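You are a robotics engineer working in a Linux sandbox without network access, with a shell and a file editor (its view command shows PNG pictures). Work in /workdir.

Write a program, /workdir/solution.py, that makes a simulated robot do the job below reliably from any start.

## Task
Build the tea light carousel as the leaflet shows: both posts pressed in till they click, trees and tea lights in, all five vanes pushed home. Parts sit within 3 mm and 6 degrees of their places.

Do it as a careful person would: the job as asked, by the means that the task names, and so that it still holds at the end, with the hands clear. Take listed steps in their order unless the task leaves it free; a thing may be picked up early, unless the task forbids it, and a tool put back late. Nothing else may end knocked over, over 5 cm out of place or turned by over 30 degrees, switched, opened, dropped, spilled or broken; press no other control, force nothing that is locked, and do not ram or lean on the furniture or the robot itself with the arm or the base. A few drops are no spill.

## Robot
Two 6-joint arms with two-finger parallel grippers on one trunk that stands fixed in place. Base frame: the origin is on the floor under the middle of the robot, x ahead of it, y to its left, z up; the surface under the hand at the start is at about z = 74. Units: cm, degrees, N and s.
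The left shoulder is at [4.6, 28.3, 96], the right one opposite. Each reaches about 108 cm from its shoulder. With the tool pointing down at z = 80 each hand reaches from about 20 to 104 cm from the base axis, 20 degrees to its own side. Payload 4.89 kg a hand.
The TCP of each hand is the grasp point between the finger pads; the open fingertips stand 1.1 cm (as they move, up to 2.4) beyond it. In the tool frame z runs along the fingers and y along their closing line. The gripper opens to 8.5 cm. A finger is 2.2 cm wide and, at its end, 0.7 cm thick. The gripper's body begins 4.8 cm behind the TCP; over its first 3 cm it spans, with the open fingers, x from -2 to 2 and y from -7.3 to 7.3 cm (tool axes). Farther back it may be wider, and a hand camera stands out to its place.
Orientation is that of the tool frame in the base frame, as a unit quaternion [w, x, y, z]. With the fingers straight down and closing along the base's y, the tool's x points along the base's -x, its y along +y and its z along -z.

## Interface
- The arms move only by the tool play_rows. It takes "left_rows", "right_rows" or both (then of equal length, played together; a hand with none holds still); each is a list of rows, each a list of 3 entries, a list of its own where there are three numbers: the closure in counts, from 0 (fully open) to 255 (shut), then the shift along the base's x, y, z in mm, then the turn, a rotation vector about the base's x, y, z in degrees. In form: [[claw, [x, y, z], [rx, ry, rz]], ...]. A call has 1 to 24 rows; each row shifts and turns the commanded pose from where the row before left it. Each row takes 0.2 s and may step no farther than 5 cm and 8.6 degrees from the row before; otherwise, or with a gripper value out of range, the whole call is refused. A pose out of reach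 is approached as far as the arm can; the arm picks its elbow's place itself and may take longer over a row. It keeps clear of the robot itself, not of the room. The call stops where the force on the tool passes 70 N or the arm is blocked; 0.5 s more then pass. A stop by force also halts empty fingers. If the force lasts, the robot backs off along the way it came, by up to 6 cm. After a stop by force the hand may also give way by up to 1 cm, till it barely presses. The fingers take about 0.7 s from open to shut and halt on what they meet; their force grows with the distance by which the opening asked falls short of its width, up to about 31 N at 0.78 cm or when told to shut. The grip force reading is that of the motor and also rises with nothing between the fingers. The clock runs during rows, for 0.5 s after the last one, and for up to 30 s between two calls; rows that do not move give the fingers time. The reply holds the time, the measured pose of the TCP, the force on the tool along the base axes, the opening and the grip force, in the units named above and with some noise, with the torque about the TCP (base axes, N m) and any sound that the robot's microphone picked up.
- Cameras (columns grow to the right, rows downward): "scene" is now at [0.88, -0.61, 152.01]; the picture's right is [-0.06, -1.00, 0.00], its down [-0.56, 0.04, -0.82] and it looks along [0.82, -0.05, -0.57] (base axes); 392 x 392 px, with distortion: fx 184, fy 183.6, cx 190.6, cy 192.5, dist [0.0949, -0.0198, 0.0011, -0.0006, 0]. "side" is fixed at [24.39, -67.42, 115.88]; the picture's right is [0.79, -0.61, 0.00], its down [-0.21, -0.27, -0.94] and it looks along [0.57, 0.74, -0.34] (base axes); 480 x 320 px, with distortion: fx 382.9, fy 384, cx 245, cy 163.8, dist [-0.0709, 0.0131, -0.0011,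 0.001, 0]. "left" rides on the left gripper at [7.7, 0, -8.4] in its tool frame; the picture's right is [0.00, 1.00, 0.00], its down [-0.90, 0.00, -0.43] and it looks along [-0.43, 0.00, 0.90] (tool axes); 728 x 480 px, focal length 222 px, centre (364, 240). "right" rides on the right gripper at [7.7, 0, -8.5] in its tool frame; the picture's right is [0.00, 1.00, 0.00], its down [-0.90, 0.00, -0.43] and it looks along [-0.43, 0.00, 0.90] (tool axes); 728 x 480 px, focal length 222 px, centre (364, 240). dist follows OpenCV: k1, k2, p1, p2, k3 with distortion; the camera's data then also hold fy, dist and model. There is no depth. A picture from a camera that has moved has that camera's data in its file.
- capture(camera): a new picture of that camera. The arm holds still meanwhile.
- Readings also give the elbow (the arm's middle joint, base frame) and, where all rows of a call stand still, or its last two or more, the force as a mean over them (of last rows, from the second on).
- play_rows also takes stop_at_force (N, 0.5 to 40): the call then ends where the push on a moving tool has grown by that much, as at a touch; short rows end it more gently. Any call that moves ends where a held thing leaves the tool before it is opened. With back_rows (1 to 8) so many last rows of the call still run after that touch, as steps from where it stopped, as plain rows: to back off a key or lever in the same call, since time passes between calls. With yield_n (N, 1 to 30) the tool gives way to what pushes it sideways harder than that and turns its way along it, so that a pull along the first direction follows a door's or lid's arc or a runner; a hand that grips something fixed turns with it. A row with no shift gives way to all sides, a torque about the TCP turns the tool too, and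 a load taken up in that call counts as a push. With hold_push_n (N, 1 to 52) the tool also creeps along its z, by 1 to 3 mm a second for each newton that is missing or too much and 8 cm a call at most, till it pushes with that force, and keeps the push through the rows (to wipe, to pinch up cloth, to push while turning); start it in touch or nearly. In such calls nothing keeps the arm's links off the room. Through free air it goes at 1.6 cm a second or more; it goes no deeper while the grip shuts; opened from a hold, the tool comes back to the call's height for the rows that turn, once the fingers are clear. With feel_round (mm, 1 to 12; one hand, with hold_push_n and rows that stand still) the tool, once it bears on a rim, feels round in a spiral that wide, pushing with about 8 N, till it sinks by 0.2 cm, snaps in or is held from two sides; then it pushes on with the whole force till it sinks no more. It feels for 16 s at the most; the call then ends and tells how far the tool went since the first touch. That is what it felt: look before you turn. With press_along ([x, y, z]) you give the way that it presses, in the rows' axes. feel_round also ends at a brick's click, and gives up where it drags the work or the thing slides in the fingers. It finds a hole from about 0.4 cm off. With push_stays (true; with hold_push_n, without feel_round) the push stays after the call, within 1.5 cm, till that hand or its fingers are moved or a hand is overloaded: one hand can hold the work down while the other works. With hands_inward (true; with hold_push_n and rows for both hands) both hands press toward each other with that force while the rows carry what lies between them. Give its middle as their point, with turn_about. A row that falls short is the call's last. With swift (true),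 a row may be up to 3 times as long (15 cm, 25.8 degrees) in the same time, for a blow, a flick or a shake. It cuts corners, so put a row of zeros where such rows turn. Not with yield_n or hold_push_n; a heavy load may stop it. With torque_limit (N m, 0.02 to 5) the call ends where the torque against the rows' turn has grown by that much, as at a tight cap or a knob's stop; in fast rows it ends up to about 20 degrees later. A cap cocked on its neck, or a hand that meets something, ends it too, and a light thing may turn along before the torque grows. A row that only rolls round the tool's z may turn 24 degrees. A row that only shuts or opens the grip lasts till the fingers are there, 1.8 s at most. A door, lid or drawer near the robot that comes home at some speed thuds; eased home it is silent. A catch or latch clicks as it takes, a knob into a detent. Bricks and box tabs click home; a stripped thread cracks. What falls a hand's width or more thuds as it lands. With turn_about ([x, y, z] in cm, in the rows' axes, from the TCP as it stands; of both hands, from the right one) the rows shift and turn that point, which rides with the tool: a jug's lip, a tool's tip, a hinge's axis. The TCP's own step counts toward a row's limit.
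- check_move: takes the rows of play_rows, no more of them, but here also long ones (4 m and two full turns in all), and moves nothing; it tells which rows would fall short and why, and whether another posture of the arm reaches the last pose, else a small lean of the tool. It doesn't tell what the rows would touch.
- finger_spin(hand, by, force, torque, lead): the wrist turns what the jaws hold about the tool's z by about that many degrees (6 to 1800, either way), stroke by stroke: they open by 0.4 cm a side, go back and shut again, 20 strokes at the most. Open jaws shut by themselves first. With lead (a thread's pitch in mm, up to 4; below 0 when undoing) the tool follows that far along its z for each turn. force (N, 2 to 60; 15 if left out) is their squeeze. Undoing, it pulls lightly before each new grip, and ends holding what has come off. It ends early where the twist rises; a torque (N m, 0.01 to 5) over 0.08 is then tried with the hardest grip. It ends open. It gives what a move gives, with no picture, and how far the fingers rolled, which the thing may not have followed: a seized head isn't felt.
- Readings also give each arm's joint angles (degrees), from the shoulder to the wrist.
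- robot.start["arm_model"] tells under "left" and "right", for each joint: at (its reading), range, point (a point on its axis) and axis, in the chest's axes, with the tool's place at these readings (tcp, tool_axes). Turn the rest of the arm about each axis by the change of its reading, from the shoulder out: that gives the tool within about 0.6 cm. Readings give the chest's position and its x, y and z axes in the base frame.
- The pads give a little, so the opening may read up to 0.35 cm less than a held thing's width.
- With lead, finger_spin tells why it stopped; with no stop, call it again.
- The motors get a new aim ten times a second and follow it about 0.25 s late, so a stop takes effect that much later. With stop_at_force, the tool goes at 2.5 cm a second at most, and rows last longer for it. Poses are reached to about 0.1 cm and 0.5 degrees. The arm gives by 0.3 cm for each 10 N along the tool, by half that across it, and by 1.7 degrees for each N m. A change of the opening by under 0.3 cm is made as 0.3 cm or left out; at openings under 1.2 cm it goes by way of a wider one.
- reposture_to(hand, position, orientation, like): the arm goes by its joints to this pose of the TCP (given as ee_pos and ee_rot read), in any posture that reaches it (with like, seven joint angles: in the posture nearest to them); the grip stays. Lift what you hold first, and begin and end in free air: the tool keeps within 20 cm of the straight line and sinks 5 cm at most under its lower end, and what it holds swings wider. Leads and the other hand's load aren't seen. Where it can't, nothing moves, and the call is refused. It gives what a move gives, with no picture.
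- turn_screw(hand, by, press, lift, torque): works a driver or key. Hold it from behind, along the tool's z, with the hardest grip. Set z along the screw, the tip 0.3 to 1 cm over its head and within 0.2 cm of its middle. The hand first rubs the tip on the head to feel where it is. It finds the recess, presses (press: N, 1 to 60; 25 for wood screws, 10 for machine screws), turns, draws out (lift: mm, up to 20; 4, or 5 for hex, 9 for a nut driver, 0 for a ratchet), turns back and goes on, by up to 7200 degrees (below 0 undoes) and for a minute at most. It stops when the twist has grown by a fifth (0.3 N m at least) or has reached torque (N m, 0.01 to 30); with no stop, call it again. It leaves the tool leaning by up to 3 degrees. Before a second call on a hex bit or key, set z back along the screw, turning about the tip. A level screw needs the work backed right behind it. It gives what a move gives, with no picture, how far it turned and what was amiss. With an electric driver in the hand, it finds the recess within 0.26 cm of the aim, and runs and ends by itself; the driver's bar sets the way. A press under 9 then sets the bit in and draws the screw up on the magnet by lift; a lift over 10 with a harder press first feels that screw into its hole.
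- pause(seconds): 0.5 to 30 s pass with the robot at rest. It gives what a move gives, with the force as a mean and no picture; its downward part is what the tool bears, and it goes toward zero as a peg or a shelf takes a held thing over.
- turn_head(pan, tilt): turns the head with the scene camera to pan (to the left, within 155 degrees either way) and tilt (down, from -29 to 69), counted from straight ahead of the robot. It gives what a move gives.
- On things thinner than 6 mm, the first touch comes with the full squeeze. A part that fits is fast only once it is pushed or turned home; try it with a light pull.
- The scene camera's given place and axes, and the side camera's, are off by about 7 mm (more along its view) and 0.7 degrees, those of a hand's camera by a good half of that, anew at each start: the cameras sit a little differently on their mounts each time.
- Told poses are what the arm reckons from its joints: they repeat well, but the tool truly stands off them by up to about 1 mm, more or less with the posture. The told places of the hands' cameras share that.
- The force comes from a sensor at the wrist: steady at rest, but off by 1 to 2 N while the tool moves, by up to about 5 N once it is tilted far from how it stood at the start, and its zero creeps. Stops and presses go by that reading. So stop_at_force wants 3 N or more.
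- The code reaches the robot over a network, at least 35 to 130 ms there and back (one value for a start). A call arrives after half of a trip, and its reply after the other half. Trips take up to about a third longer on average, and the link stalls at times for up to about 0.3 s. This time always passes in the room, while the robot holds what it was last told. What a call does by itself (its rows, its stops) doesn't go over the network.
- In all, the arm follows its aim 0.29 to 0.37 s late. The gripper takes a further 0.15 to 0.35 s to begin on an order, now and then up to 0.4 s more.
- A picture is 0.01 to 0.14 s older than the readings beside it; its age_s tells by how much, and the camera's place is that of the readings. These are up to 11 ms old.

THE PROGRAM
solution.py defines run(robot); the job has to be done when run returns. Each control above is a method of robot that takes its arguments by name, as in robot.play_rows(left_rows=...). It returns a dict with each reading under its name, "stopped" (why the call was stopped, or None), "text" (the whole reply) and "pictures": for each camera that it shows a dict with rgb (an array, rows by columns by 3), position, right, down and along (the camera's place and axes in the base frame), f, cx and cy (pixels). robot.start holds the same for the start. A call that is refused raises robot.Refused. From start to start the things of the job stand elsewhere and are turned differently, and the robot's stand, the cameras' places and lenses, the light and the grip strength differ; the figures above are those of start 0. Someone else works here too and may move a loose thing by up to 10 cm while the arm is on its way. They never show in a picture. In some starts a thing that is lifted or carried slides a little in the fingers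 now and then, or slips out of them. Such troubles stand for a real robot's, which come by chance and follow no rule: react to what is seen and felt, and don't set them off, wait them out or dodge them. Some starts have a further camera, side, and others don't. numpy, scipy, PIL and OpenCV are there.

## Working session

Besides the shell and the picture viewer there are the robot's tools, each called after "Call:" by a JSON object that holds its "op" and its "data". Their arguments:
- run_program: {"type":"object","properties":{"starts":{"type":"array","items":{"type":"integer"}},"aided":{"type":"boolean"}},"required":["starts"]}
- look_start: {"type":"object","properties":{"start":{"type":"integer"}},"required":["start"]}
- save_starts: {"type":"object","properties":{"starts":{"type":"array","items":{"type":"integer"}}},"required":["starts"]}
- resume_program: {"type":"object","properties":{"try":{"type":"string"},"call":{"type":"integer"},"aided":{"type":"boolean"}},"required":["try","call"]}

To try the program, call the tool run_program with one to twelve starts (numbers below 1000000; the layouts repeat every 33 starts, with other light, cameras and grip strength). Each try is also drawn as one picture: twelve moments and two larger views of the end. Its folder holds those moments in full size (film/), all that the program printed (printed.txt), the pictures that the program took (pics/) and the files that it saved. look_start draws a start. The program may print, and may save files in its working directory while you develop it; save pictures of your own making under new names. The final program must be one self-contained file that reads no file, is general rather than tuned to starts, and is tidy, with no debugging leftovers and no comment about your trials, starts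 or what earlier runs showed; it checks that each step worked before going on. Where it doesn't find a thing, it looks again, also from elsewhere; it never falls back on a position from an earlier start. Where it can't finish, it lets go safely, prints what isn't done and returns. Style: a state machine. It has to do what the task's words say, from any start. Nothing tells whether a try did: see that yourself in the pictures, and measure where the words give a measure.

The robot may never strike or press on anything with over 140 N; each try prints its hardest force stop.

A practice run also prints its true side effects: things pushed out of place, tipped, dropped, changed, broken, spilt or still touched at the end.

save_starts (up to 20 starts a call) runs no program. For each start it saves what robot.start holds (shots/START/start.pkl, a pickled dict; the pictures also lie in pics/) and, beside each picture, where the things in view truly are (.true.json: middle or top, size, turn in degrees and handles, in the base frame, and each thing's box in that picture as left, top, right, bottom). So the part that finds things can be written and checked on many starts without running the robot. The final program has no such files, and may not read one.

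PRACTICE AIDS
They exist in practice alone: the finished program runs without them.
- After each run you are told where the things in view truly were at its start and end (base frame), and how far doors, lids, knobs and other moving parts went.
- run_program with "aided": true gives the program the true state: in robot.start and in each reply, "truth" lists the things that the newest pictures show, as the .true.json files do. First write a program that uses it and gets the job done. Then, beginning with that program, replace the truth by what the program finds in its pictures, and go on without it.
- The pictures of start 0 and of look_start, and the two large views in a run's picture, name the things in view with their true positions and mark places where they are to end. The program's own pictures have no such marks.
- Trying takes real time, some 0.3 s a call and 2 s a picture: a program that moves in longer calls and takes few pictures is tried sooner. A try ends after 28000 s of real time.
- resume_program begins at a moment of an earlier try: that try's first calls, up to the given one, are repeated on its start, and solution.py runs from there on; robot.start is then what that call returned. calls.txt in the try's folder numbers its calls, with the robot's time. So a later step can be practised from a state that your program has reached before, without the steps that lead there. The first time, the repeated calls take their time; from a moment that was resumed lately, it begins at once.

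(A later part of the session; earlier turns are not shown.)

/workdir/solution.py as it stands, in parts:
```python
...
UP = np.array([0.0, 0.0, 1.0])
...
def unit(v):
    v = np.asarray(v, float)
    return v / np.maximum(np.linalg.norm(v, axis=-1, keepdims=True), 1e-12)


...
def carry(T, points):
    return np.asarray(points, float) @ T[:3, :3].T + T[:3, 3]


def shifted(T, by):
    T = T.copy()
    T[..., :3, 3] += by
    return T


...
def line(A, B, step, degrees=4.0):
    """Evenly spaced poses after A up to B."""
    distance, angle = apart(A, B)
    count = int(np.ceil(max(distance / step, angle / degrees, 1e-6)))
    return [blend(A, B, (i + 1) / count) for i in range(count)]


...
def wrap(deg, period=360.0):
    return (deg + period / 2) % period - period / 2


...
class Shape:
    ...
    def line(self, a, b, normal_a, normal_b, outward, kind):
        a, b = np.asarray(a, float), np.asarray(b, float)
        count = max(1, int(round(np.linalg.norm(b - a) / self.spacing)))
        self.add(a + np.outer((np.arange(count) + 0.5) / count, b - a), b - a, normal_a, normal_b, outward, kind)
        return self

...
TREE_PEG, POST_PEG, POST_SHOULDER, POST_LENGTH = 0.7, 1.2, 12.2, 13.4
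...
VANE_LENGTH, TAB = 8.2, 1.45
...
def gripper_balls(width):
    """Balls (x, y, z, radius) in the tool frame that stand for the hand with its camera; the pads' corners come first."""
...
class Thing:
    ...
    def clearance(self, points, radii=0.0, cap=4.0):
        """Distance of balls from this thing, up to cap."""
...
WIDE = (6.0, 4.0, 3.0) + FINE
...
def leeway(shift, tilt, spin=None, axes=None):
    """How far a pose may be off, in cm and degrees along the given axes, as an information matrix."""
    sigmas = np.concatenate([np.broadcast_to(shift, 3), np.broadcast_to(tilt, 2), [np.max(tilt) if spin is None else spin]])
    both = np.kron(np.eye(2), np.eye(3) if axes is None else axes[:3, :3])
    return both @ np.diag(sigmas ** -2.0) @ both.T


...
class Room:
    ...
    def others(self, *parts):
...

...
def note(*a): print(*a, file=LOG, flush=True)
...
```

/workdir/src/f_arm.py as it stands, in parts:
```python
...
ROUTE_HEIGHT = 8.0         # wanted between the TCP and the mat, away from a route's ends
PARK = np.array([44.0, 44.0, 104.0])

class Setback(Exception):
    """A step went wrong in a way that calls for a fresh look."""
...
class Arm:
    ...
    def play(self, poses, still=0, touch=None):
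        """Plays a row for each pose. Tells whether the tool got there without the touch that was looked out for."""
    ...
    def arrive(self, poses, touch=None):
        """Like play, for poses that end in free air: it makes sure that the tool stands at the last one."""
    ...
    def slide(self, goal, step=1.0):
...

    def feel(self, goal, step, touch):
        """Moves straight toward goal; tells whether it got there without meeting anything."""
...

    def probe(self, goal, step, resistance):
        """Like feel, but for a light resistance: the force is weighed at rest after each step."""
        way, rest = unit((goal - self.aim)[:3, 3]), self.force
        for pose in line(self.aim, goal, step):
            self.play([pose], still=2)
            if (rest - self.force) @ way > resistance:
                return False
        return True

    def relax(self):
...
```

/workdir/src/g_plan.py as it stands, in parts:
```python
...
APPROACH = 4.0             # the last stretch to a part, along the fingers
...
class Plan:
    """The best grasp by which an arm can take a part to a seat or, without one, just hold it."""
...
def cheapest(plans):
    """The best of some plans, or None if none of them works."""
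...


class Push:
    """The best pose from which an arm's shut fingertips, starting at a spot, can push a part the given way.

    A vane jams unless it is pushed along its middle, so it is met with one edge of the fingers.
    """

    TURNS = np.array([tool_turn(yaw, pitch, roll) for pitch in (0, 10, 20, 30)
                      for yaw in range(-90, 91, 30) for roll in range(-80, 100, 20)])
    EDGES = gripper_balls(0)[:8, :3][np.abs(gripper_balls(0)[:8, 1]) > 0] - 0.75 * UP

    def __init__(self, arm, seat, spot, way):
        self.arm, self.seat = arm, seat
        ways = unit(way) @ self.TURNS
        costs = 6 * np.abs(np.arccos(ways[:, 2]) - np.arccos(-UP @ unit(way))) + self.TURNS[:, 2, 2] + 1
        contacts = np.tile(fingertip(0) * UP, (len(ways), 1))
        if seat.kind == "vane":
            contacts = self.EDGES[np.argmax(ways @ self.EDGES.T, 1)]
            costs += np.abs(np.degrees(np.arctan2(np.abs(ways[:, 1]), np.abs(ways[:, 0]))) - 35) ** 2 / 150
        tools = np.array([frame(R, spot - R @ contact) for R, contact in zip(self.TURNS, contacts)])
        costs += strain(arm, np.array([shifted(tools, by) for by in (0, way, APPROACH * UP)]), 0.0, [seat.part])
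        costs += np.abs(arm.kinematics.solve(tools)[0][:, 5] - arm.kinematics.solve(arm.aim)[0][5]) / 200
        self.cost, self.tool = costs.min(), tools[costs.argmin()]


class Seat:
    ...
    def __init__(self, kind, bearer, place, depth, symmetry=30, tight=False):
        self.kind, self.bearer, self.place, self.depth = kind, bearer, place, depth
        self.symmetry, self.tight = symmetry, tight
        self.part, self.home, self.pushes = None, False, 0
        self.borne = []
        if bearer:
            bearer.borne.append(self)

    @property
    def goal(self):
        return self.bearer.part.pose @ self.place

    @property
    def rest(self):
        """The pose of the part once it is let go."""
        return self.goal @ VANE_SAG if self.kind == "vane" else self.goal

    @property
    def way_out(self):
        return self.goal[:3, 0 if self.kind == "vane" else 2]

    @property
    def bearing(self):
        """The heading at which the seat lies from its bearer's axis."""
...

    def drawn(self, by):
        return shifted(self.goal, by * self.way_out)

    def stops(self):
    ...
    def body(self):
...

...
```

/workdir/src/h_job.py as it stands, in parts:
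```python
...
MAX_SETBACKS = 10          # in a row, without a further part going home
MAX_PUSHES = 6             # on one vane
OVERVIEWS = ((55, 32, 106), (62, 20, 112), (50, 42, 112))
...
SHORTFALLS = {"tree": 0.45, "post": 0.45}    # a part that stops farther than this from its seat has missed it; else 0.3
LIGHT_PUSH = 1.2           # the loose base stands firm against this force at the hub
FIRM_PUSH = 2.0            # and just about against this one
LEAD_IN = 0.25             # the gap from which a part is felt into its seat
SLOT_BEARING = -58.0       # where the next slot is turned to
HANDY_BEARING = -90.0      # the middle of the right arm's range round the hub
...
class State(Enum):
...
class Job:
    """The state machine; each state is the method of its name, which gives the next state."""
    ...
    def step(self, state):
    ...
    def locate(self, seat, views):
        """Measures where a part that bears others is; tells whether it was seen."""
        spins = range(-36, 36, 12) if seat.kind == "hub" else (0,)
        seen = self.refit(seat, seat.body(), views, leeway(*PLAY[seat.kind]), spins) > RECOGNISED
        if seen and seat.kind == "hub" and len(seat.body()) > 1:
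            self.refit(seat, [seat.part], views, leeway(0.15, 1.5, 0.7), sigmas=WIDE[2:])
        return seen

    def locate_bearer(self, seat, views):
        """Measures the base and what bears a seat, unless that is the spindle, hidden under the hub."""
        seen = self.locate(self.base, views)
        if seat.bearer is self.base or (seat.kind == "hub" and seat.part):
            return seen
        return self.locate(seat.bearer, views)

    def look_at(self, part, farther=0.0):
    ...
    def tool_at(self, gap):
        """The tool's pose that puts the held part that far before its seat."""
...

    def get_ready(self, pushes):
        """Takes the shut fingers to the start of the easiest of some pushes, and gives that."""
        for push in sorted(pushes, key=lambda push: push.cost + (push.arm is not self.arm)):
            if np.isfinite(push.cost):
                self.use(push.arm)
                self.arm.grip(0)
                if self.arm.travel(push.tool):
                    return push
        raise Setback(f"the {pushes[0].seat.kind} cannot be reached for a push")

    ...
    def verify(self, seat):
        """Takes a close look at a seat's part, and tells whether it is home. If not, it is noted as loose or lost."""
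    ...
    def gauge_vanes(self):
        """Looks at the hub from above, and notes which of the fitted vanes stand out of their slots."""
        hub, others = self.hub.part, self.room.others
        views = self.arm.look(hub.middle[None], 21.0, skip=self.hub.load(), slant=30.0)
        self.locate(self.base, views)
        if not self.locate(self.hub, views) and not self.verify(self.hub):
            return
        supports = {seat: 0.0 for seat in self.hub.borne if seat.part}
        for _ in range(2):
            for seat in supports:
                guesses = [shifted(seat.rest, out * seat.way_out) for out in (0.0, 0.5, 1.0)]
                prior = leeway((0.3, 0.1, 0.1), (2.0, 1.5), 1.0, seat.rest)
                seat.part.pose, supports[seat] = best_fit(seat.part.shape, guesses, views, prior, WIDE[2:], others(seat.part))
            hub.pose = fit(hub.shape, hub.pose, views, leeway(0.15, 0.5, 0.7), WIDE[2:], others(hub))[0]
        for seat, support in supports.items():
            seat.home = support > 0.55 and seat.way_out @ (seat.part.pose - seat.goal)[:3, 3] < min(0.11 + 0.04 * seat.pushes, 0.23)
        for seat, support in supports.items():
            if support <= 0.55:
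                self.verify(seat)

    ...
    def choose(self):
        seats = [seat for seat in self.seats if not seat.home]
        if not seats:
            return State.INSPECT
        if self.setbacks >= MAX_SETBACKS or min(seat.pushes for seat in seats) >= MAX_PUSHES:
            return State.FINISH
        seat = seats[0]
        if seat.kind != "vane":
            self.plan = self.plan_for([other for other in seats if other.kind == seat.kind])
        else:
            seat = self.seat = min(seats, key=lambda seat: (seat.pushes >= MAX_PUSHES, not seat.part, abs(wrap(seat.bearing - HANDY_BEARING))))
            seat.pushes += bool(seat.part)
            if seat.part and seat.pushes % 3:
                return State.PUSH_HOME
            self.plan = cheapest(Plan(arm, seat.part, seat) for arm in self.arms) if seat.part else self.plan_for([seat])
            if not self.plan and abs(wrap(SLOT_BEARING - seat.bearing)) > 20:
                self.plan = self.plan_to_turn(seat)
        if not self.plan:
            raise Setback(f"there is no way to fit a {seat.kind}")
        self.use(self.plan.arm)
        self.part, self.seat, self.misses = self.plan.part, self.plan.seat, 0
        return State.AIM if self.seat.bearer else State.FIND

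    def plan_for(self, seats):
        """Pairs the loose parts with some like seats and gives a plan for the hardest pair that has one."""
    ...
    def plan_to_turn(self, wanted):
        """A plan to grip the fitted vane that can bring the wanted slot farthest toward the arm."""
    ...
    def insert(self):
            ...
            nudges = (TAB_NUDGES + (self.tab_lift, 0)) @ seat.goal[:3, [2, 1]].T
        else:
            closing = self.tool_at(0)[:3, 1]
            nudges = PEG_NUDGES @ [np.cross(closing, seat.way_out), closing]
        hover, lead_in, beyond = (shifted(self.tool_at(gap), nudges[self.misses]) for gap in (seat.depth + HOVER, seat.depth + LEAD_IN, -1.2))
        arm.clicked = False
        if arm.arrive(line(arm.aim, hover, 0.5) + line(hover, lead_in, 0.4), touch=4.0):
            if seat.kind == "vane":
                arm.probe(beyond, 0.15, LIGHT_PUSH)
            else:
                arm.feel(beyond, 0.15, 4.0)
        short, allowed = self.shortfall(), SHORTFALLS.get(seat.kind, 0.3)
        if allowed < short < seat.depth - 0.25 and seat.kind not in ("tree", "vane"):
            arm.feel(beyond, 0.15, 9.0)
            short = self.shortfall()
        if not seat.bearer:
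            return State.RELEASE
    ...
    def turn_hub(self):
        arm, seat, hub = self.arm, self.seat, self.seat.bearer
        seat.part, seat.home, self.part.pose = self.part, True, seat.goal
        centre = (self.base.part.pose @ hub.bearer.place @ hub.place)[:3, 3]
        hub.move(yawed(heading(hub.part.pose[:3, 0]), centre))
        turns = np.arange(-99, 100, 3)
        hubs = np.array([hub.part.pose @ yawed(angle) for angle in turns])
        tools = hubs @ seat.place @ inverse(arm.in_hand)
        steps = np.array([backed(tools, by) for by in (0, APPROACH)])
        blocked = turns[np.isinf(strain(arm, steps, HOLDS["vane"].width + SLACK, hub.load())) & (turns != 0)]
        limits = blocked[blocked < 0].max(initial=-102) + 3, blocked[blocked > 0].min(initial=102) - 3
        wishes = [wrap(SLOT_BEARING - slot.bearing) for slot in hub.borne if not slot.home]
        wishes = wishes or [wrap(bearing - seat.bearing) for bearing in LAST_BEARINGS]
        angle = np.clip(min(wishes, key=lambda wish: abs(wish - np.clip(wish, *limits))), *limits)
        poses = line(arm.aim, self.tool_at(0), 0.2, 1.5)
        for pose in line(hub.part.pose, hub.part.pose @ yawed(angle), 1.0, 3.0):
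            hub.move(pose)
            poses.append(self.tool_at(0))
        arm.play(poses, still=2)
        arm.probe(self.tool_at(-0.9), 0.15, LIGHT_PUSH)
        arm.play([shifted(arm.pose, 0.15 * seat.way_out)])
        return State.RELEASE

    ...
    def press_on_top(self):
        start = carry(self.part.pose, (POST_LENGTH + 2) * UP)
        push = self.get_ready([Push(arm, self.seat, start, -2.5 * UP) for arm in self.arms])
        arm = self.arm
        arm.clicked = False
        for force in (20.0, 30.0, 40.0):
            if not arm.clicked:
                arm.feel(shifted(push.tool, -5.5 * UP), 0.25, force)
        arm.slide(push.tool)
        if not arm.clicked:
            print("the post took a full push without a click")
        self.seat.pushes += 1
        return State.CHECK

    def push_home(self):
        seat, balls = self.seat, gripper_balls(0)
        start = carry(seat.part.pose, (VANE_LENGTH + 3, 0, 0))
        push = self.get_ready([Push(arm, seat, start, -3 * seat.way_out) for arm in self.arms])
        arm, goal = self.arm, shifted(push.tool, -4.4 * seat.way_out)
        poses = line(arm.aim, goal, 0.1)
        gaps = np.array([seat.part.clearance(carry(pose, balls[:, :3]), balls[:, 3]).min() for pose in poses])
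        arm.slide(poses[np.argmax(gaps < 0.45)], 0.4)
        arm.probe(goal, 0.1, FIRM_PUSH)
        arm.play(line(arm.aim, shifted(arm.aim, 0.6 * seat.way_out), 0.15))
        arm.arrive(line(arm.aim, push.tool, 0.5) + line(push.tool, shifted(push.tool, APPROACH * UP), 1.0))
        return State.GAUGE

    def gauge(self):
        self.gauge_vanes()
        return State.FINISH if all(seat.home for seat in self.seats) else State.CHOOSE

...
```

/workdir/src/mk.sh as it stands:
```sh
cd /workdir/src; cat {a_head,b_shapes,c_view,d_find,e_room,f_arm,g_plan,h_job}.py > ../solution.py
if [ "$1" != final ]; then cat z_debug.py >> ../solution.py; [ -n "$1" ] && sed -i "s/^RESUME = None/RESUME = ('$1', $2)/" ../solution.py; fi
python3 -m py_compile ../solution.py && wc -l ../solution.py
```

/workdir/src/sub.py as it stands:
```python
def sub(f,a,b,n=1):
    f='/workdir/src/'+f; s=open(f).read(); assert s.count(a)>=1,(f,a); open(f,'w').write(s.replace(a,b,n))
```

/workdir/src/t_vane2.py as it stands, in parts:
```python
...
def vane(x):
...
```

```bash
cd /workdir/src && grep -E "^X|!!!|^    #" ../runs/041_start99/log.txt | sed 's/  */ /g' | cut -c1-150
```

```text
 #601 r 4 [84.38, -10.86, 99.89] [-0.56, 0.45, -2.41] w 8.46 
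 #603 r 13 [77.38, -1.19, 104.61] [-0.28, -0.35, -0.76] w 8.46 
 #605 r 2 [77.38, -1.2, 104.61] [-0.14, -0.24, -1.0] w 0.0 
 #606 r 10 [83.17, -13.65, 94.54] [0.17, 0.15, -1.12] w 0.0 
X start [83.6 0.3 93.4] y-19 t2 -164:5.52/-0.3 -92:5.41/-0.2 -18:5.38/0.0 124:5.57/-0.5 [ 0.17 0.15 -1.12]
 #607 l 2 [43.95, 43.99, 103.94] [0.64, 0.66, -0.66] w 0.0 
 #608 l 19 [83.53, 0.31, 98.51] [0.13, 0.4, 0.17] w 0.0 
X travel True
 #609 l 24 [83.55, 0.3, 96.99] [0.1, 0.4, 1.0] w 0.0 stopped in row 20 (left hand): the force on the tool changed 
X touch [83.5 0.3 93.4] y-19 t2 -164:5.43/-0.4 -91:5.40/-0.2 -18:5.38/-0.1 123:5.51/-0.5 [ 0.17 0.15 -1.12]
 #610 l 10 [83.55, 0.32, 96.95] [-0.3, 0.58, 11.61] w 0.0 
 #610 OFF 0.66 0.5 8 from [-16. 43. -12. 17. -11. 32.] want [83.54 0.33 96.29] [-16. 42. -12. 17. -11. 32.] m8.9 got [83.55 0.32 96.95] [-17. 43. -12.
X pressed [83.5 0.3 93.3] y-19 t2 -164:5.42/-0.3 -91:5.40/-0.1 -18:5.38/0.0 123:5.51/-0.4 [ 0.17 0.15 -1.12]
 #611 r 8 [83.17, -11.36, 94.35] [0.41, 0.12, -0.97] w 0.0 
 #612 r 3 [83.22, -11.25, 94.31] [-0.06, 0.31, -1.25] w 0.0 
 #613 r 3 [83.19, -11.17, 94.35] [0.02, -0.12, -0.63] w 0.0 
 #614 r 3 [83.17, -11.06, 94.29] [-0.27, -0.04, -0.81] w 0.0 
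 #615 r 3 [83.26, -10.99, 94.3] [0.07, 0.12, -1.68] w 0.0 
 #616 r 3 [83.21, -10.88, 94.29] [0.08, 0.28, -1.88] w 0.0 
 #617 r 3 [83.2, -10.75, 94.3] [-0.15, 0.32, -1.82] w 0.0 
 #618 r 3 [83.16, -10.67, 94.22] [0.05, 0.18, -1.21] w 0.0 
 #619 r 3 [83.23, -10.58, 94.28] [0.02, 0.4, -0.9] w 0.0 
 #620 r 3 [83.23, -10.52, 94.25] [-0.07, -1.23, -0.36] w 0.0 
 #621 r 3 [83.23, -10.49, 94.28] [0.15, -2.72, -0.58] w 0.0 
X probe [83.5 0.4 93.3] y-19 t2 -163:5.45/-0.3 -91:5.40/-0.1 -19:5.50/0.0 51:5.55/-0.3 123:5.51/-0.4 [ 0.15 -2.72 -0.58]
 #622 r 3 [83.23, -10.47, 94.2] [-0.67, -4.35, -0.76] w 0.0 
 #623 r 3 [83.25, -10.45, 94.23] [-1.01, -5.05, -0.98] w 0.0 
 #624 r 3 [83.28, -10.39, 94.24] [-1.31, -6.46, -1.02] w 0.0 
 #625 r 3 [83.23, -10.4, 94.2] [-0.63, -7.78, -0.51] w 0.0 
 #625 OFF 0.36 0.4 1 from [ 13. 38. -6. -0. 0. 143.] want [ 83.23 -10.04 94.21] [ 13. 38. -6. -0. 0. 143.] m5.7 got [ 83.23 -10.4 94.2 ] [ 13. 38. -5.
X k3 [83.6 0.4 93.3] y-19 t2 -164:5.52/-0.4 -92:5.31/-0.2 -18:5.38/0.0 51:5.63/-0.2 124:5.56/-0.4 [-0.63 -7.78 -0.51]
 #626 r 3 [83.28, -10.37, 94.21] [-1.33, -9.51, -0.74] w 0.0 
 #626 OFF 0.41 0.4 1 from [ 13. 38. -6. -0. 0. 143.] want [83.23 -9.96 94.2 ] [ 13. 38. -5. -0. 0. 143.] m5.7 got [ 83.28 -10.37 94.21] [ 13. 38. -5. 
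 #627 r 3 [83.25, -10.36, 94.22] [-0.82, -10.14, -0.78] w 0.0 
 #627 OFF 0.48 0.4 1 from [ 13. 38. -5. -0. 0. 143.] want [83.23 -9.88 94.2 ] [ 13. 38. -5. -0. 0. 143.] m5.7 got [ 83.25 -10.36 94.22] [ 13. 38. -5. 
 #628 r 3 [83.23, -10.29, 94.18] [-0.72, -11.96, -0.71] w 0.0 
 #628 OFF 0.49 0.5 1 from [ 13. 38. -5. -0. 0. 143.] want [83.23 -9.8 94.19] [ 13. 38. -5. -0. 0. 143.] m5.6 got [ 83.23 -10.29 94.18] [ 13. 38. -5. -
 #629 r 3 [83.25, -10.25, 94.19] [-0.98, -13.55, -0.87] w 0.0 
 #629 OFF 0.53 0.7 1 from [ 13. 38. -5. -0. 0. 143.] want [83.23 -9.72 94.18] [ 13. 38. -5. -0. 0. 143.] m5.6 got [ 83.25 -10.25 94.19] [ 13. 38. -5. 
X k7 [83.6 0.6 93.3] y-19 t2 -163:5.46/-0.4 -91:5.40/-0.2 -19:5.41/0.0 51:5.55/-0.2 124:5.42/-0.4 [ -0.98 -13.55 -0.87]
 #630 r 3 [83.28, -10.22, 94.13] [-1.06, -13.99, -0.96] w 0.0 
 #630 OFF 0.58 0.7 1 from [ 13. 38. -5. -0. 0. 143.] want [83.23 -9.64 94.17] [ 14. 38. -5. -0. 0. 143.] m5.6 got [ 83.28 -10.22 94.13] [ 13. 38. -5. 
 #631 r 3 [83.29, -10.21, 94.13] [-1.21, -14.15, -1.24] w 0.0 
 #631 OFF 0.65 0.7 1 from [ 14. 38. -5. -0. 0. 143.] want [83.23 -9.56 94.17] [ 14. 38. -5. -0. 0. 144.] m5.6 got [ 83.29 -10.21 94.13] [ 13. 38. -5. 
 #632 r 3 [83.24, -10.16, 94.11] [-1.41, -15.83, -0.93] w 0.0 
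 #632 OFF 0.68 0.8 1 from [ 14. 38. -5. -0. 0. 144.] want [83.24 -9.48 94.16] [ 14. 38. -5. -0. 0. 144.] m5.5 got [ 83.24 -10.16 94.11] [ 13. 38. -5. 
 #633 r 3 [83.27, -10.13, 94.1] [-1.8, -16.17, -0.77] w 0.0 
 #633 OFF 0.73 0.8 1 from [ 14. 38. -5. -0. 0. 144.] want [83.24 -9.4 94.15] [ 14. 38. -5. -0. 0. 144.] m5.5 got [ 83.27 -10.13 94.1 ] [ 13. 38. -5. -
X k11 [83.7 0.7 93.4] y-20 t2 -164:5.53/-0.5 -92:5.41/-0.3 -19:5.41/-0.1 124:5.56/-0.4 [ -1.8 -16.17 -0.77]
 #634 r 3 [83.33, -10.06, 94.11] [-1.68, -17.24, -0.89] w 0.0 
 #634 OFF 0.74 0.8 1 from [ 14. 38. -5. -0. 0. 144.] want [83.24 -9.32 94.15] [ 14. 37. -5. -0. 0. 144.] m5.5 got [ 83.33 -10.06 94.11] [ 13. 37. -5. 
 #635 r 3 [83.26, -9.94, 94.1] [-1.49, -17.54, -0.81] w 0.0 
 #635 OFF 0.70 0.8 1 from [ 14. 37. -5. -0. 0. 144.] want [83.24 -9.24 94.14] [ 14. 37. -5. -0. 0. 144.] m5.4 got [83.26 -9.94 94.1 ] [ 14. 37. -5. -0
X end [83.7 0.8 93.4] y-20 t2 -165:5.50/-0.5 -92:5.31/-0.3 -19:5.41/0.0 123:5.58/-0.3 [ -1.49 -17.54 -0.81]
 #636 r 24 [83.23, -12.6, 94.38] [0.3, 0.2, -1.0] w 0.0 
 #637 r 6 [83.2, -13.43, 94.44] [-0.2, 0.8, -1.2] w 0.0 
 #638 l 24 [83.54, 0.29, 98.57] [0.8, 0.2, -0.6] w 0.0 
 #639 l 1 [83.54, 0.29, 98.55] [0.61, 0.2, -0.53] w 0.0 
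X free [83.6 0.4 93.4] y-20 t2 -165:5.49/-0.3 -92:5.40/-0.1 -20:5.44/-0.1 123:5.59/-0.4 [-0.2 0.8 -1.2]
```

```bash
cd /workdir/src && cat > /tmp/p4.py <<'E'
import sys; sys.path.insert(0,'/workdir/src')
from sub import sub
A='f_arm.py'; H='h_job.py'; G='g_plan.py'
sub(A,'''    def probe(self, goal, step, resistance):
        """Like feel, but for a light resistance: the force is weighed at rest after each step."""
        way, rest = unit((goal - self.aim)[:3, 3]), self.force
        for pose in line(self.aim, goal, step):
            self.play([pose], still=2)
            if (rest - self.force) @ way > resistance:
                return False
        return True
''','''    def probe(self, goal, step, rest):
        """Moves toward goal till a light resistance is met; the force is weighed against rest after each step."""
        way = unit((goal - self.aim)[:3, 3])
        for pose in line(self.aim, goal, step):
            if (rest - self.force) @ way < LIGHT_PUSH:
                self.play([pose], still=2)
''')
sub(A,'''PARK = np.array''','''LIGHT_PUSH = 1.2           # the loose base stands firm against this force at the hub
PARK = np.array''')
sub(H,'''LIGHT_PUSH = 1.2           # the loose base stands firm against this force at the hub
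FIRM_PUSH = 2.0            # and just about against this one
''','')
sub(H,"arm.probe(beyond, 0.15, LIGHT_PUSH)","arm.probe(beyond, 0.15, arm.force)")
sub(H,'''        arm.probe(self.tool_at(-0.9), 0.15, LIGHT_PUSH)
        arm.play([shifted(arm.pose, 0.15 * seat.way_out)])''','''        arm.probe(self.tool_at(-0.9), 0.12, arm.force)
        arm.play(line(arm.aim, shifted(arm.pose, 0.33 * seat.way_out), 0.1))''')
sub(H,'''        arm.probe(goal, 0.1, FIRM_PUSH)
        arm.play(line(arm.aim, shifted(arm.aim, 0.6 * seat.way_out), 0.15))
''','''        rest = arm.force
        for _ in range(3):    # a sagging vane jams in its slot till its tip is raised
            arm.probe(goal, 0.1, rest)
            raised = shifted(arm.aim, seat.goal[:3, :3] @ (0, 0.6, 0.4))
            arm.play(line(arm.aim, raised, 0.15) + line(raised, arm.aim, 0.15), still=2)
        arm.play(line(arm.aim, shifted(arm.aim, 0.7 * seat.way_out), 0.1))
''')
sub(G,"- 0.75 * UP","- 1.1 * UP")
sub(H,'''        if seen and seat.kind == "hub" and len(seat.body()) > 1:''','''        if seen and seat.kind == "hub" and 1 < len(seat.body()) <= len(seat.borne):''')
sub(H,'''        self.locate(self.base, views)
        if not self.locate(self.hub, views) and not self.verify(self.hub):
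            return
        supports = {seat: 0.0 for seat in self.hub.borne if seat.part}
''','''        supports = {seat: 0.0 for seat in self.hub.borne if seat.part}
        for seat in supports:
            seat.part.pose = seat.rest
        self.locate(self.base, views)
        if not self.locate(self.hub, views) and not self.verify(self.hub):
            return
''')
sub(H,"leeway(0.15, 0.5, 0.7), WIDE[2:], others(hub))[0]","leeway(0.15, 0.05), WIDE[2:], others(hub))[0]")
E
python3 /tmp/p4.py; bash mk.sh 036_start99 599; cat > x9.py <<'E'

_gv = Job.gauge_vanes
def gauge_vanes(self):
    _gv(self); T = DBG['truth']; h = np.array([t for t in T if t['name'].endswith('hub')][0]['centre']) if any(t['name'].endswith('hub') for t in T) else np.zeros(3)
    def true(s):
        c = [t['centre'] for t in T if 'vane' in t['name'] and np.linalg.norm(s.part.middle - t['centre']) < 2]
        return np.linalg.norm(h - c[0]) - 5.37 if c else 9
    note('X', ' '.join('%.0f: %.2f/%.2f%s' % (s.bearing, s.way_out @ (s.part.pose - s.goal)[:3, 3], true(s), '' if s.home else '*') for s in self.hub.borne if s.part), 'tilt %.1f' % self.hub.part.tilt)
Job.gauge_vanes = gauge_vanes
_ph = Job.push_home
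def push_home(self): note('X push %.0f' % self.seat.bearing); return _ph(self)
Job.push_home = push_home
_restore = restore
def restore(j, *a):
    _restore(j, *a)
    for s in j.hub.borne: s.home = bool(s.part)
E
cat x9.py >> ../solution.py
```

```text
2272 ../solution.py
```

Call:
{"op": "resume_program", "data": {"try": "036_start99", "call": 599, "aided": true}}

```text
start 99: the program ran to its end; ended at 1637 s after 174 calls; force stops 0; side effects: none; picture: runs/042_start99/film.png
truly, at the start (base frame, cm): carousel turntable middle [73.7, 25.9, 76.5], turned 100.0 degrees; wooden tree middle [78.0, 34.0, 77.5], turned 178.0 degrees; beeswax tea light middle [68.4, -19.0, 75.7], turned -90.0 degrees; wooden tree middle [82.0, 16.9, 77.5], turned 5.0 degrees; beeswax tea light middle [75.2, -38.1, 75.4], turned 61.0 degrees; carousel bridge middle [64.9, -6.7, 75.4], turned -107.0 degrees; carousel spindle middle [90.4, 26.0, 82.4], turned -90.0 degrees; carousel hub middle [79.6, -14.5, 75.9], turned -176.0 degrees; carousel vane middle [89.7, -17.5, 75.7], turned 0.0 degrees; carousel vane middle [89.7, -24.5, 75.7], turned 0.0 degrees; carousel vane middle [89.7, -31.5, 75.7], turned 0.0 degrees; carousel vane middle [78.7, -24.5, 75.7], turned 0.0 degrees; carousel vane middle [78.7, -31.5, 75.7], turned 0.0 degrees; carousel post middle [90.4, 33.0, 81.7], turned -90.0 degrees; carousel post middle [90.4, 19.0, 81.7], turned -90.0 degrees
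truly, at the end (base frame, cm): carousel turntable middle [83.8, 0.1, 78.6], turned 92.0 degrees; wooden tree middle [84.0, -2.8, 80.5], turned 144.0 degrees; beeswax tea light middle [90.7, 0.0, 77.7], turned -78.0 degrees; wooden tree middle [83.7, 2.9, 80.5], turned -5.0 degrees; beeswax tea light middle [76.9, 0.0, 77.7], turned 101.0 degrees; carousel bridge middle [83.9, 0.1, 88.4], turned -90.0 degrees; carousel spindle middle [84.0, 0.2, 86.2], turned -130.0 degrees; carousel hub middle [84.0, 0.3, 93.4], turned -27.0 degrees; carousel vane middle [78.8, -0.6, 93.4], turned -171.0 degrees; carousel vane middle [88.9, -2.2, 93.1], turned -29.0 degrees; carousel vane middle [81.7, 5.1, 93.2], turned 116.0 degrees; carousel vane middle [87.9, 4.1, 93.1], turned 44.0 degrees; carousel vane middle [83.2, -5.0, 93.3], turned -100.0 degrees; carousel post middle [83.9, 7.3, 82.4], turned -109.0 degrees; carousel post middle [83.9, -7.1, 82.4], turned -103.0 degrees
the carousel is built
calls 773 sim 1637 real 725
```

```bash
cd /workdir/src && grep -E "^X|!!!|TURN_HUB" ../runs/042_start99/log.txt | sed 's/  */ /g' | cut -c1-150;  awk '/PUSH_HOME/{c++} c==1' ../runs/042_start99/log.txt | grep "^    #" | cut -c1-70 | head -30 | tail -22
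```

```text
X -165: 0.11/0.15 -92: 0.15/0.04* -17: 0.07/0.01 55: 0.18/0.20* 125: 0.04/0.20 tilt 3.0
X push -92
X -168: 0.14/0.14* -95: 0.02/-0.05 -22: 0.07/0.00 49: 0.25/0.23* 120: 0.17/0.24* tilt 1.5
X push -168
X -170: -0.05/-0.05 -96: 0.11/0.08 -24: 0.19/0.09* 47: 0.40/0.45* 118: 0.20/0.33* tilt 1.6
X push -24
X -172: -0.01/-0.02 -100: 0.04/0.01 -27: 0.03/0.09 47: 0.45/0.52* 118: 0.33/0.30* tilt 1.8
X push 47
X -168: 0.14/0.16 -97: 0.07/0.17 -25: -0.02/0.14 48: -0.02/0.01 121: 0.48/0.41* tilt 1.7
X push 121
X -165: 0.21/0.19* -94: 0.16/0.17* -23: 0.08/0.06 49: 0.03/0.02 123: -0.01/-0.07 tilt 1.7
X push -94
X -169: 0.17/0.13* -96: -0.01/-0.05 -24: 0.10/0.09 48: 0.02/0.09 119: 0.02/-0.04 tilt 1.1
X push -169
X -170: -0.04/-0.09 -98: 0.03/-0.01 -26: 0.12/0.14 45: 0.05/0.08 117: 0.04/-0.04 tilt 1.1
    #609 r 2 [79.73, -10.14, 99.83] [-0.41, 1.13, -2.14] w 0.0  
    #610 r 9 [83.1, -13.58, 94.23] [0.33, -0.11, -1.09] w 0.0  
    #611 r 9 [83.18, -10.99, 94.09] [-0.08, 0.3, -0.56] w 0.0  
    #612 r 3 [83.2, -10.91, 94.1] [0.57, 0.35, -0.83] w 0.0  
    #613 r 3 [83.2, -10.81, 94.11] [0.37, -0.51, -0.57] w 0.0  
    #614 r 3 [83.23, -10.72, 94.1] [0.19, -0.42, -0.52] w 0.0  
    #615 r 3 [83.24, -10.62, 94.06] [0.36, -0.39, -1.22] w 0.0  
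    #616 r 3 [83.24, -10.52, 94.11] [0.43, -0.74, -1.15] w 0.0  
    #617 r 3 [83.15, -10.43, 94.09] [0.31, -1.58, -1.21] w 0.0  
    #618 r 12 [83.2, -10.43, 94.06] [-0.09, -0.79, -1.22] w 0.0  
    #619 r 3 [83.21, -10.42, 94.09] [-0.3, -1.67, -1.2] w 0.0  
    #620 r 12 [83.21, -10.37, 94.09] [0.09, -1.45, -1.11] w 0.0  
    #621 r 12 [83.19, -10.39, 94.14] [-0.19, -2.25, -1.19] w 0.0  
    #622 r 7 [83.21, -11.0, 94.06] [0.5, 0.9, -1.5] w 0.0  
    #623 r 12 [83.12, -13.59, 98.24] [0.08, 0.07, -1.86] w 0.0  
```

```bash
cd /workdir/src && cat > t_pf.py <<'E'
import re,sys,numpy as np
L=open('/workdir/runs/%03d_start%s/log.txt'%(int(sys.argv[1]),sys.argv[2])).read().split('\n')
rows=[];b=None;st=''
def flush():
    global rows
    if rows:
        P=np.array(rows); w=np.array([np.cos(np.radians(b)),np.sin(np.radians(b)),0])
        i=np.flatnonzero(P[:,0]==3)[0]-1
        print(b,' '.join('%s%.2f:%.1f'%('' if r[0]==3 else '[%d]'%r[0],-w@(r[1:4]-P[i,1:4]),w@(r[4:]-P[i,4:])) for r in P[i+1:-1]))
    rows=[]
for l in L:
    if l.startswith('#'): flush(); st=l.split()[1]
    if l.startswith('X push'): b=float(l.split()[2])
    m=re.match(r'    #\d+ \w (\d+) (.*) w',l)
    if m and st=='PUSH_HOME' and ' w 0' in l: rows.append([int(m.group(1))]+[float(x) for x in re.findall(r'[-\d.]+',m.group(2))])
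E
python3 t_pf.py 42 99
```

```text
-92.0 0.08:-0.1 0.18:0.8 0.27:0.7 0.37:0.7 0.47:1.0 0.56:1.9 [12]0.56:1.1 0.57:2.0 [12]0.62:1.7 [12]0.60:2.6 [7]-0.01:-0.6
-168.0 0.11:0.6 0.21:0.6 0.30:0.4 0.43:-0.3 0.43:-0.4 0.54:-0.2 0.62:1.4 [12]0.70:1.6 [12]0.68:0.6 0.77:1.2 0.85:2.9 [12]0.83:2.6 [8]0.18:0.2
-24.0 0.12:0.4 0.22:0.2 0.32:-0.2 0.40:0.4 0.50:0.2 0.61:0.3 0.69:0.6 0.81:0.9 0.89:0.9 0.96:1.4 [12]0.95:0.5 1.00:1.5 [12]1.00:1.3 [12]1.06:1.8 [8]0.40:-0.3
47.0 -0.13:0.5 [9]2.37:0.6 2.43:0.1 2.55:0.1 2.65:-0.4 2.69:0.2 2.81:0.0 2.94:0.4 3.09:0.4 3.16:0.7 3.20:1.0 3.27:1.3 3.38:2.4 [12]3.46:0.1 3.51:0.7 3.62:1.1 3.76:0.8 3.75:0.7 3.85:2.3 [12]3.88:2.7 [12]3.88:2.7 [7]3.23:-0.7
121.0 0.15:0.4 0.20:0.6 0.28:0.7 0.36:0.3 0.50:0.7 0.63:0.9 0.74:0.7 0.78:0.5 0.91:1.6 [12]0.90:0.2 1.04:0.3 1.12:0.6 1.23:2.5 [12]1.28:-0.0 1.28:-0.0 1.39:1.7 [12]1.42:2.5 [8]0.74:0.1
-94.0 0.10:0.2 0.20:0.4 0.28:0.5 0.38:0.7 0.49:0.7 0.59:0.8 0.71:0.7 0.80:0.7 0.86:1.5 [12]0.88:-1.0 0.98:-0.4 1.08:0.4 1.11:1.6 [12]1.19:2.8 [12]1.18:2.6 [7]0.52:0.0
-169.0 0.09:-0.5 0.22:0.3 0.33:0.2 0.42:0.3 0.53:0.4 0.59:0.3 0.69:1.6 [12]0.68:1.3 [12]0.70:1.3 [12]0.70:0.8 [8]0.03:-1.8
```

```bash
cd /workdir/src && cat > /tmp/p5.py <<'E'
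import sys; sys.path.insert(0,'/workdir/src')
from sub import sub
A='f_arm.py'; H='h_job.py'; G='g_plan.py'
s=open(H).read(); a=s.index('    def push_home(self'); b=s.index('    def gauge(self')
s=s[:a]+'''    def push_home(self):
        seat, balls = self.seat, gripper_balls(0)
        start = self.get_ready(self.pushes_on(seat)).tool
        arm, goal = self.arm, shifted(start, -4.6 * seat.way_out)
        poses = line(arm.aim, goal, 0.1)
        gaps = np.array([seat.part.clearance(carry(pose, balls[:, :3]), balls[:, 3]).min() for pose in poses])
        arm.slide(poses[np.argmax(gaps < 0.4)], 0.4)
        rest = arm.force
        arm.probe(goal, 0.08, rest)
        rise = seat.goal[:3, :3] @ (0, 0.6, 0.4)    # a sagging vane jams in its slot till its tip is raised
        arm.play(line(arm.aim, shifted(arm.aim, rise + 0.04 * seat.way_out), 0.12), still=2)
        arm.probe(shifted(goal, rise), 0.08, rest)
        arm.play(line(arm.aim, shifted(arm.aim, 0.7 * seat.way_out), 0.08))
        arm.arrive(line(arm.aim, start, 0.5) + line(start, shifted(start, APPROACH * UP), 1.0))
        return State.GAUGE

'''+s[b:]
a=s.index('        if self.setbacks >= MAX_SETBACKS or min('); b=s.index('        if not self.plan:\n            raise Setback(f"there is no way to fit')
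s=s[:a]+'''        seat, proud = seats[0], [seat for seat in seats if seat.part]
        if seat.kind == "vane":
            seat = max(proud, key=lambda seat: seat.standout) if proud else min(seats, key=lambda seat: abs(wrap(seat.bearing - HANDY_BEARING)))
        if self.setbacks >= MAX_SETBACKS or seat.pushes >= MAX_PUSHES:
            return State.FINISH
        if seat.part:
            self.seat = seat
            seat.pushes += 1
            if seat.pushes % 4 and cheapest(self.pushes_on(seat)):
                return State.PUSH_HOME
            self.plan = cheapest(Plan(arm, seat.part, seat) for arm in self.arms)
        else:
            self.plan = self.plan_for([seat] if seat.kind == "vane" else [other for other in seats if other.kind == seat.kind])
        if not self.plan and seat.kind == "vane" and abs(wrap(SLOT_BEARING - seat.bearing)) > 20:
            self.plan = self.plan_to_turn(seat)
'''+s[b:]
open(H,'w').write(s)
sub(H,'''    def get_ready(self, pushes):''','''    def pushes_on(self, seat):
        """Each arm's best push on the outer end of a post or a vane."""
        end = (VANE_LENGTH + 3, 0, 0) if seat.kind == "vane" else (POST_LENGTH + 3) * UP
        return [Push(arm, seat, carry(seat.part.pose, end), -3 * seat.way_out) for arm in self.arms]

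    def get_ready(self, pushes):''')
sub(H,'''        start = carry(self.part.pose, (POST_LENGTH + 2) * UP)
        push = self.get_ready([Push(arm, self.seat, start, -2.5 * UP) for arm in self.arms])
        arm = self.arm
''','''        start, arm = self.get_ready(self.pushes_on(self.seat)).tool, self.arm
''')
sub(H,"arm.feel(shifted(push.tool, -5.5 * UP), 0.25, force)","arm.feel(shifted(start, -6.0 * UP), 0.25, force)")
sub(H,"arm.slide(push.tool)","arm.slide(start)")
sub(H,"seat.way_out @ (seat.part.pose - seat.goal)[:3, 3] < min(0.11 + 0.04 * seat.pushes, 0.23)","seat.standout < min(0.13 + 0.03 * seat.pushes, 0.22)")
sub(H,"MAX_PUSHES = 6 ","MAX_PUSHES = 7 ")
sub(G,'''    def drawn(self, by):
        return shifted(self.goal, by * self.way_out)
''','''    @property
    def standout(self):
        """How far the part stands out of the seat."""
        return self.way_out @ (self.part.pose - self.goal)[:3, 3]

    def drawn(self, by):
        return shifted(self.goal, by * self.way_out)
''')
E
python3 /tmp/p5.py; bash mk.sh 036_start99 599;  cat x9.py >> ../solution.py
```

```text
2281 ../solution.py
```

Call:
{"op": "resume_program", "data": {"try": "036_start99", "call": 599, "aided": true}}

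```text
start 99: the program ran to its end; ended at 1435 s after 94 calls; force stops 0; side effects: none; picture: runs/043_start99/film.png
truly, at the start (base frame, cm): carousel turntable middle [73.7, 25.9, 76.5], turned 100.0 degrees; wooden tree middle [78.0, 34.0, 77.5], turned 178.0 degrees; beeswax tea light middle [68.4, -19.0, 75.7], turned -90.0 degrees; wooden tree middle [82.0, 16.9, 77.5], turned 5.0 degrees; beeswax tea light middle [75.2, -38.1, 75.4], turned 61.0 degrees; carousel bridge middle [64.9, -6.7, 75.4], turned -107.0 degrees; carousel spindle middle [90.4, 26.0, 82.4], turned -90.0 degrees; carousel hub middle [79.6, -14.5, 75.9], turned -176.0 degrees; carousel vane middle [89.7, -17.5, 75.7], turned 0.0 degrees; carousel vane middle [89.7, -24.5, 75.7], turned 0.0 degrees; carousel vane middle [89.7, -31.5, 75.7], turned 0.0 degrees; carousel vane middle [78.7, -24.5, 75.7], turned 0.0 degrees; carousel vane middle [78.7, -31.5, 75.7], turned 0.0 degrees; carousel post middle [90.4, 33.0, 81.7], turned -90.0 degrees; carousel post middle [90.4, 19.0, 81.7], turned -90.0 degrees
truly, at the end (base frame, cm): carousel turntable middle [83.8, 0.0, 78.6], turned 92.0 degrees; wooden tree middle [83.9, -2.8, 80.5], turned 144.0 degrees; beeswax tea light middle [90.7, -0.1, 77.7], turned -79.0 degrees; wooden tree middle [83.7, 2.9, 80.5], turned -5.0 degrees; beeswax tea light middle [76.8, 0.0, 77.7], turned 101.0 degrees; carousel bridge middle [83.9, 0.1, 88.4], turned -90.0 degrees; carousel spindle middle [83.9, 0.1, 86.2], turned -133.0 degrees; carousel hub middle [84.1, 0.2, 93.4], turned -5.0 degrees; carousel vane middle [79.4, -2.5, 93.3], turned -151.0 degrees; carousel vane middle [89.5, -0.3, 93.1], turned -7.0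 degrees; carousel vane middle [80.1, 3.8, 93.2], turned 137.0 degrees; carousel vane middle [86.3, 5.2, 93.1], turned 65.0 degrees; carousel vane middle [85.2, -5.1, 93.2], turned -79.0 degrees; carousel post middle [83.8, 7.2, 82.4], turned -109.0 degrees; carousel post middle [83.8, -7.2, 82.4], turned -103.0 degrees
the carousel is built
calls 693 sim 1435 real 312
```

```bash
cd /workdir/src && grep -E "^X|!!!|TURN_HUB" ../runs/043_start99/log.txt | sed 's/  */ /g' | cut -c1-150;  python3 t_pf.py 43 99
```

```text
X -165: 0.10/0.15 -92: 0.14/0.04* -17: 0.07/0.01 55: 0.18/0.20* 125: 0.04/0.20 tilt 3.0
X push 55
X -157: 0.19/0.25* -86: 0.04/0.15 -14: 0.00/0.09 59: -0.00/-0.07 132: 0.23/0.25* tilt 1.8
X push 132
X -152: 0.16/0.18* -80: 0.05/0.00 -10: -0.01/0.11 62: -0.05/0.04 135: -0.06/0.01 tilt 1.8
X push -152
X -149: -0.03/0.05 -76: 0.08/0.05 -5: 0.01/0.06 66: 0.02/0.10 138: -0.03/0.02 tilt 1.4
55.0 -0.19:0.1 [9]2.23:0.4 2.31:0.4 2.42:0.2 2.53:0.2 2.56:0.1 2.64:0.5 2.72:0.1 2.79:0.2 2.87:0.0 2.95:-0.2 3.05:-0.4 3.08:-0.1 3.18:0.3 3.25:1.2 3.32:1.5 3.45:1.0 3.45:0.7 3.54:2.7 [9]3.48:-0.1 3.56:0.5 3.62:1.9 [9]2.96:-0.2
132.0 0.14:0.1 0.14:0.2 0.26:0.1 0.38:0.4 0.38:0.5 0.50:0.6 0.62:0.5 0.61:0.3 0.75:0.5 0.75:0.5 0.89:0.5 0.98:1.9 [9]0.95:-0.1 1.02:-0.4 1.09:-0.2 1.19:0.7 1.20:1.3 [9]0.59:-0.4
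-152.0 0.07:0.4 0.21:0.5 0.20:0.5 0.33:-0.2 0.32:-0.1 0.50:-0.1 0.56:-0.0 0.61:0.4 0.68:-0.2 0.79:1.7 [9]0.78:-0.1 0.86:-0.2 0.86:-0.2 0.97:0.9 0.98:1.6 [9]0.35:-0.4
```

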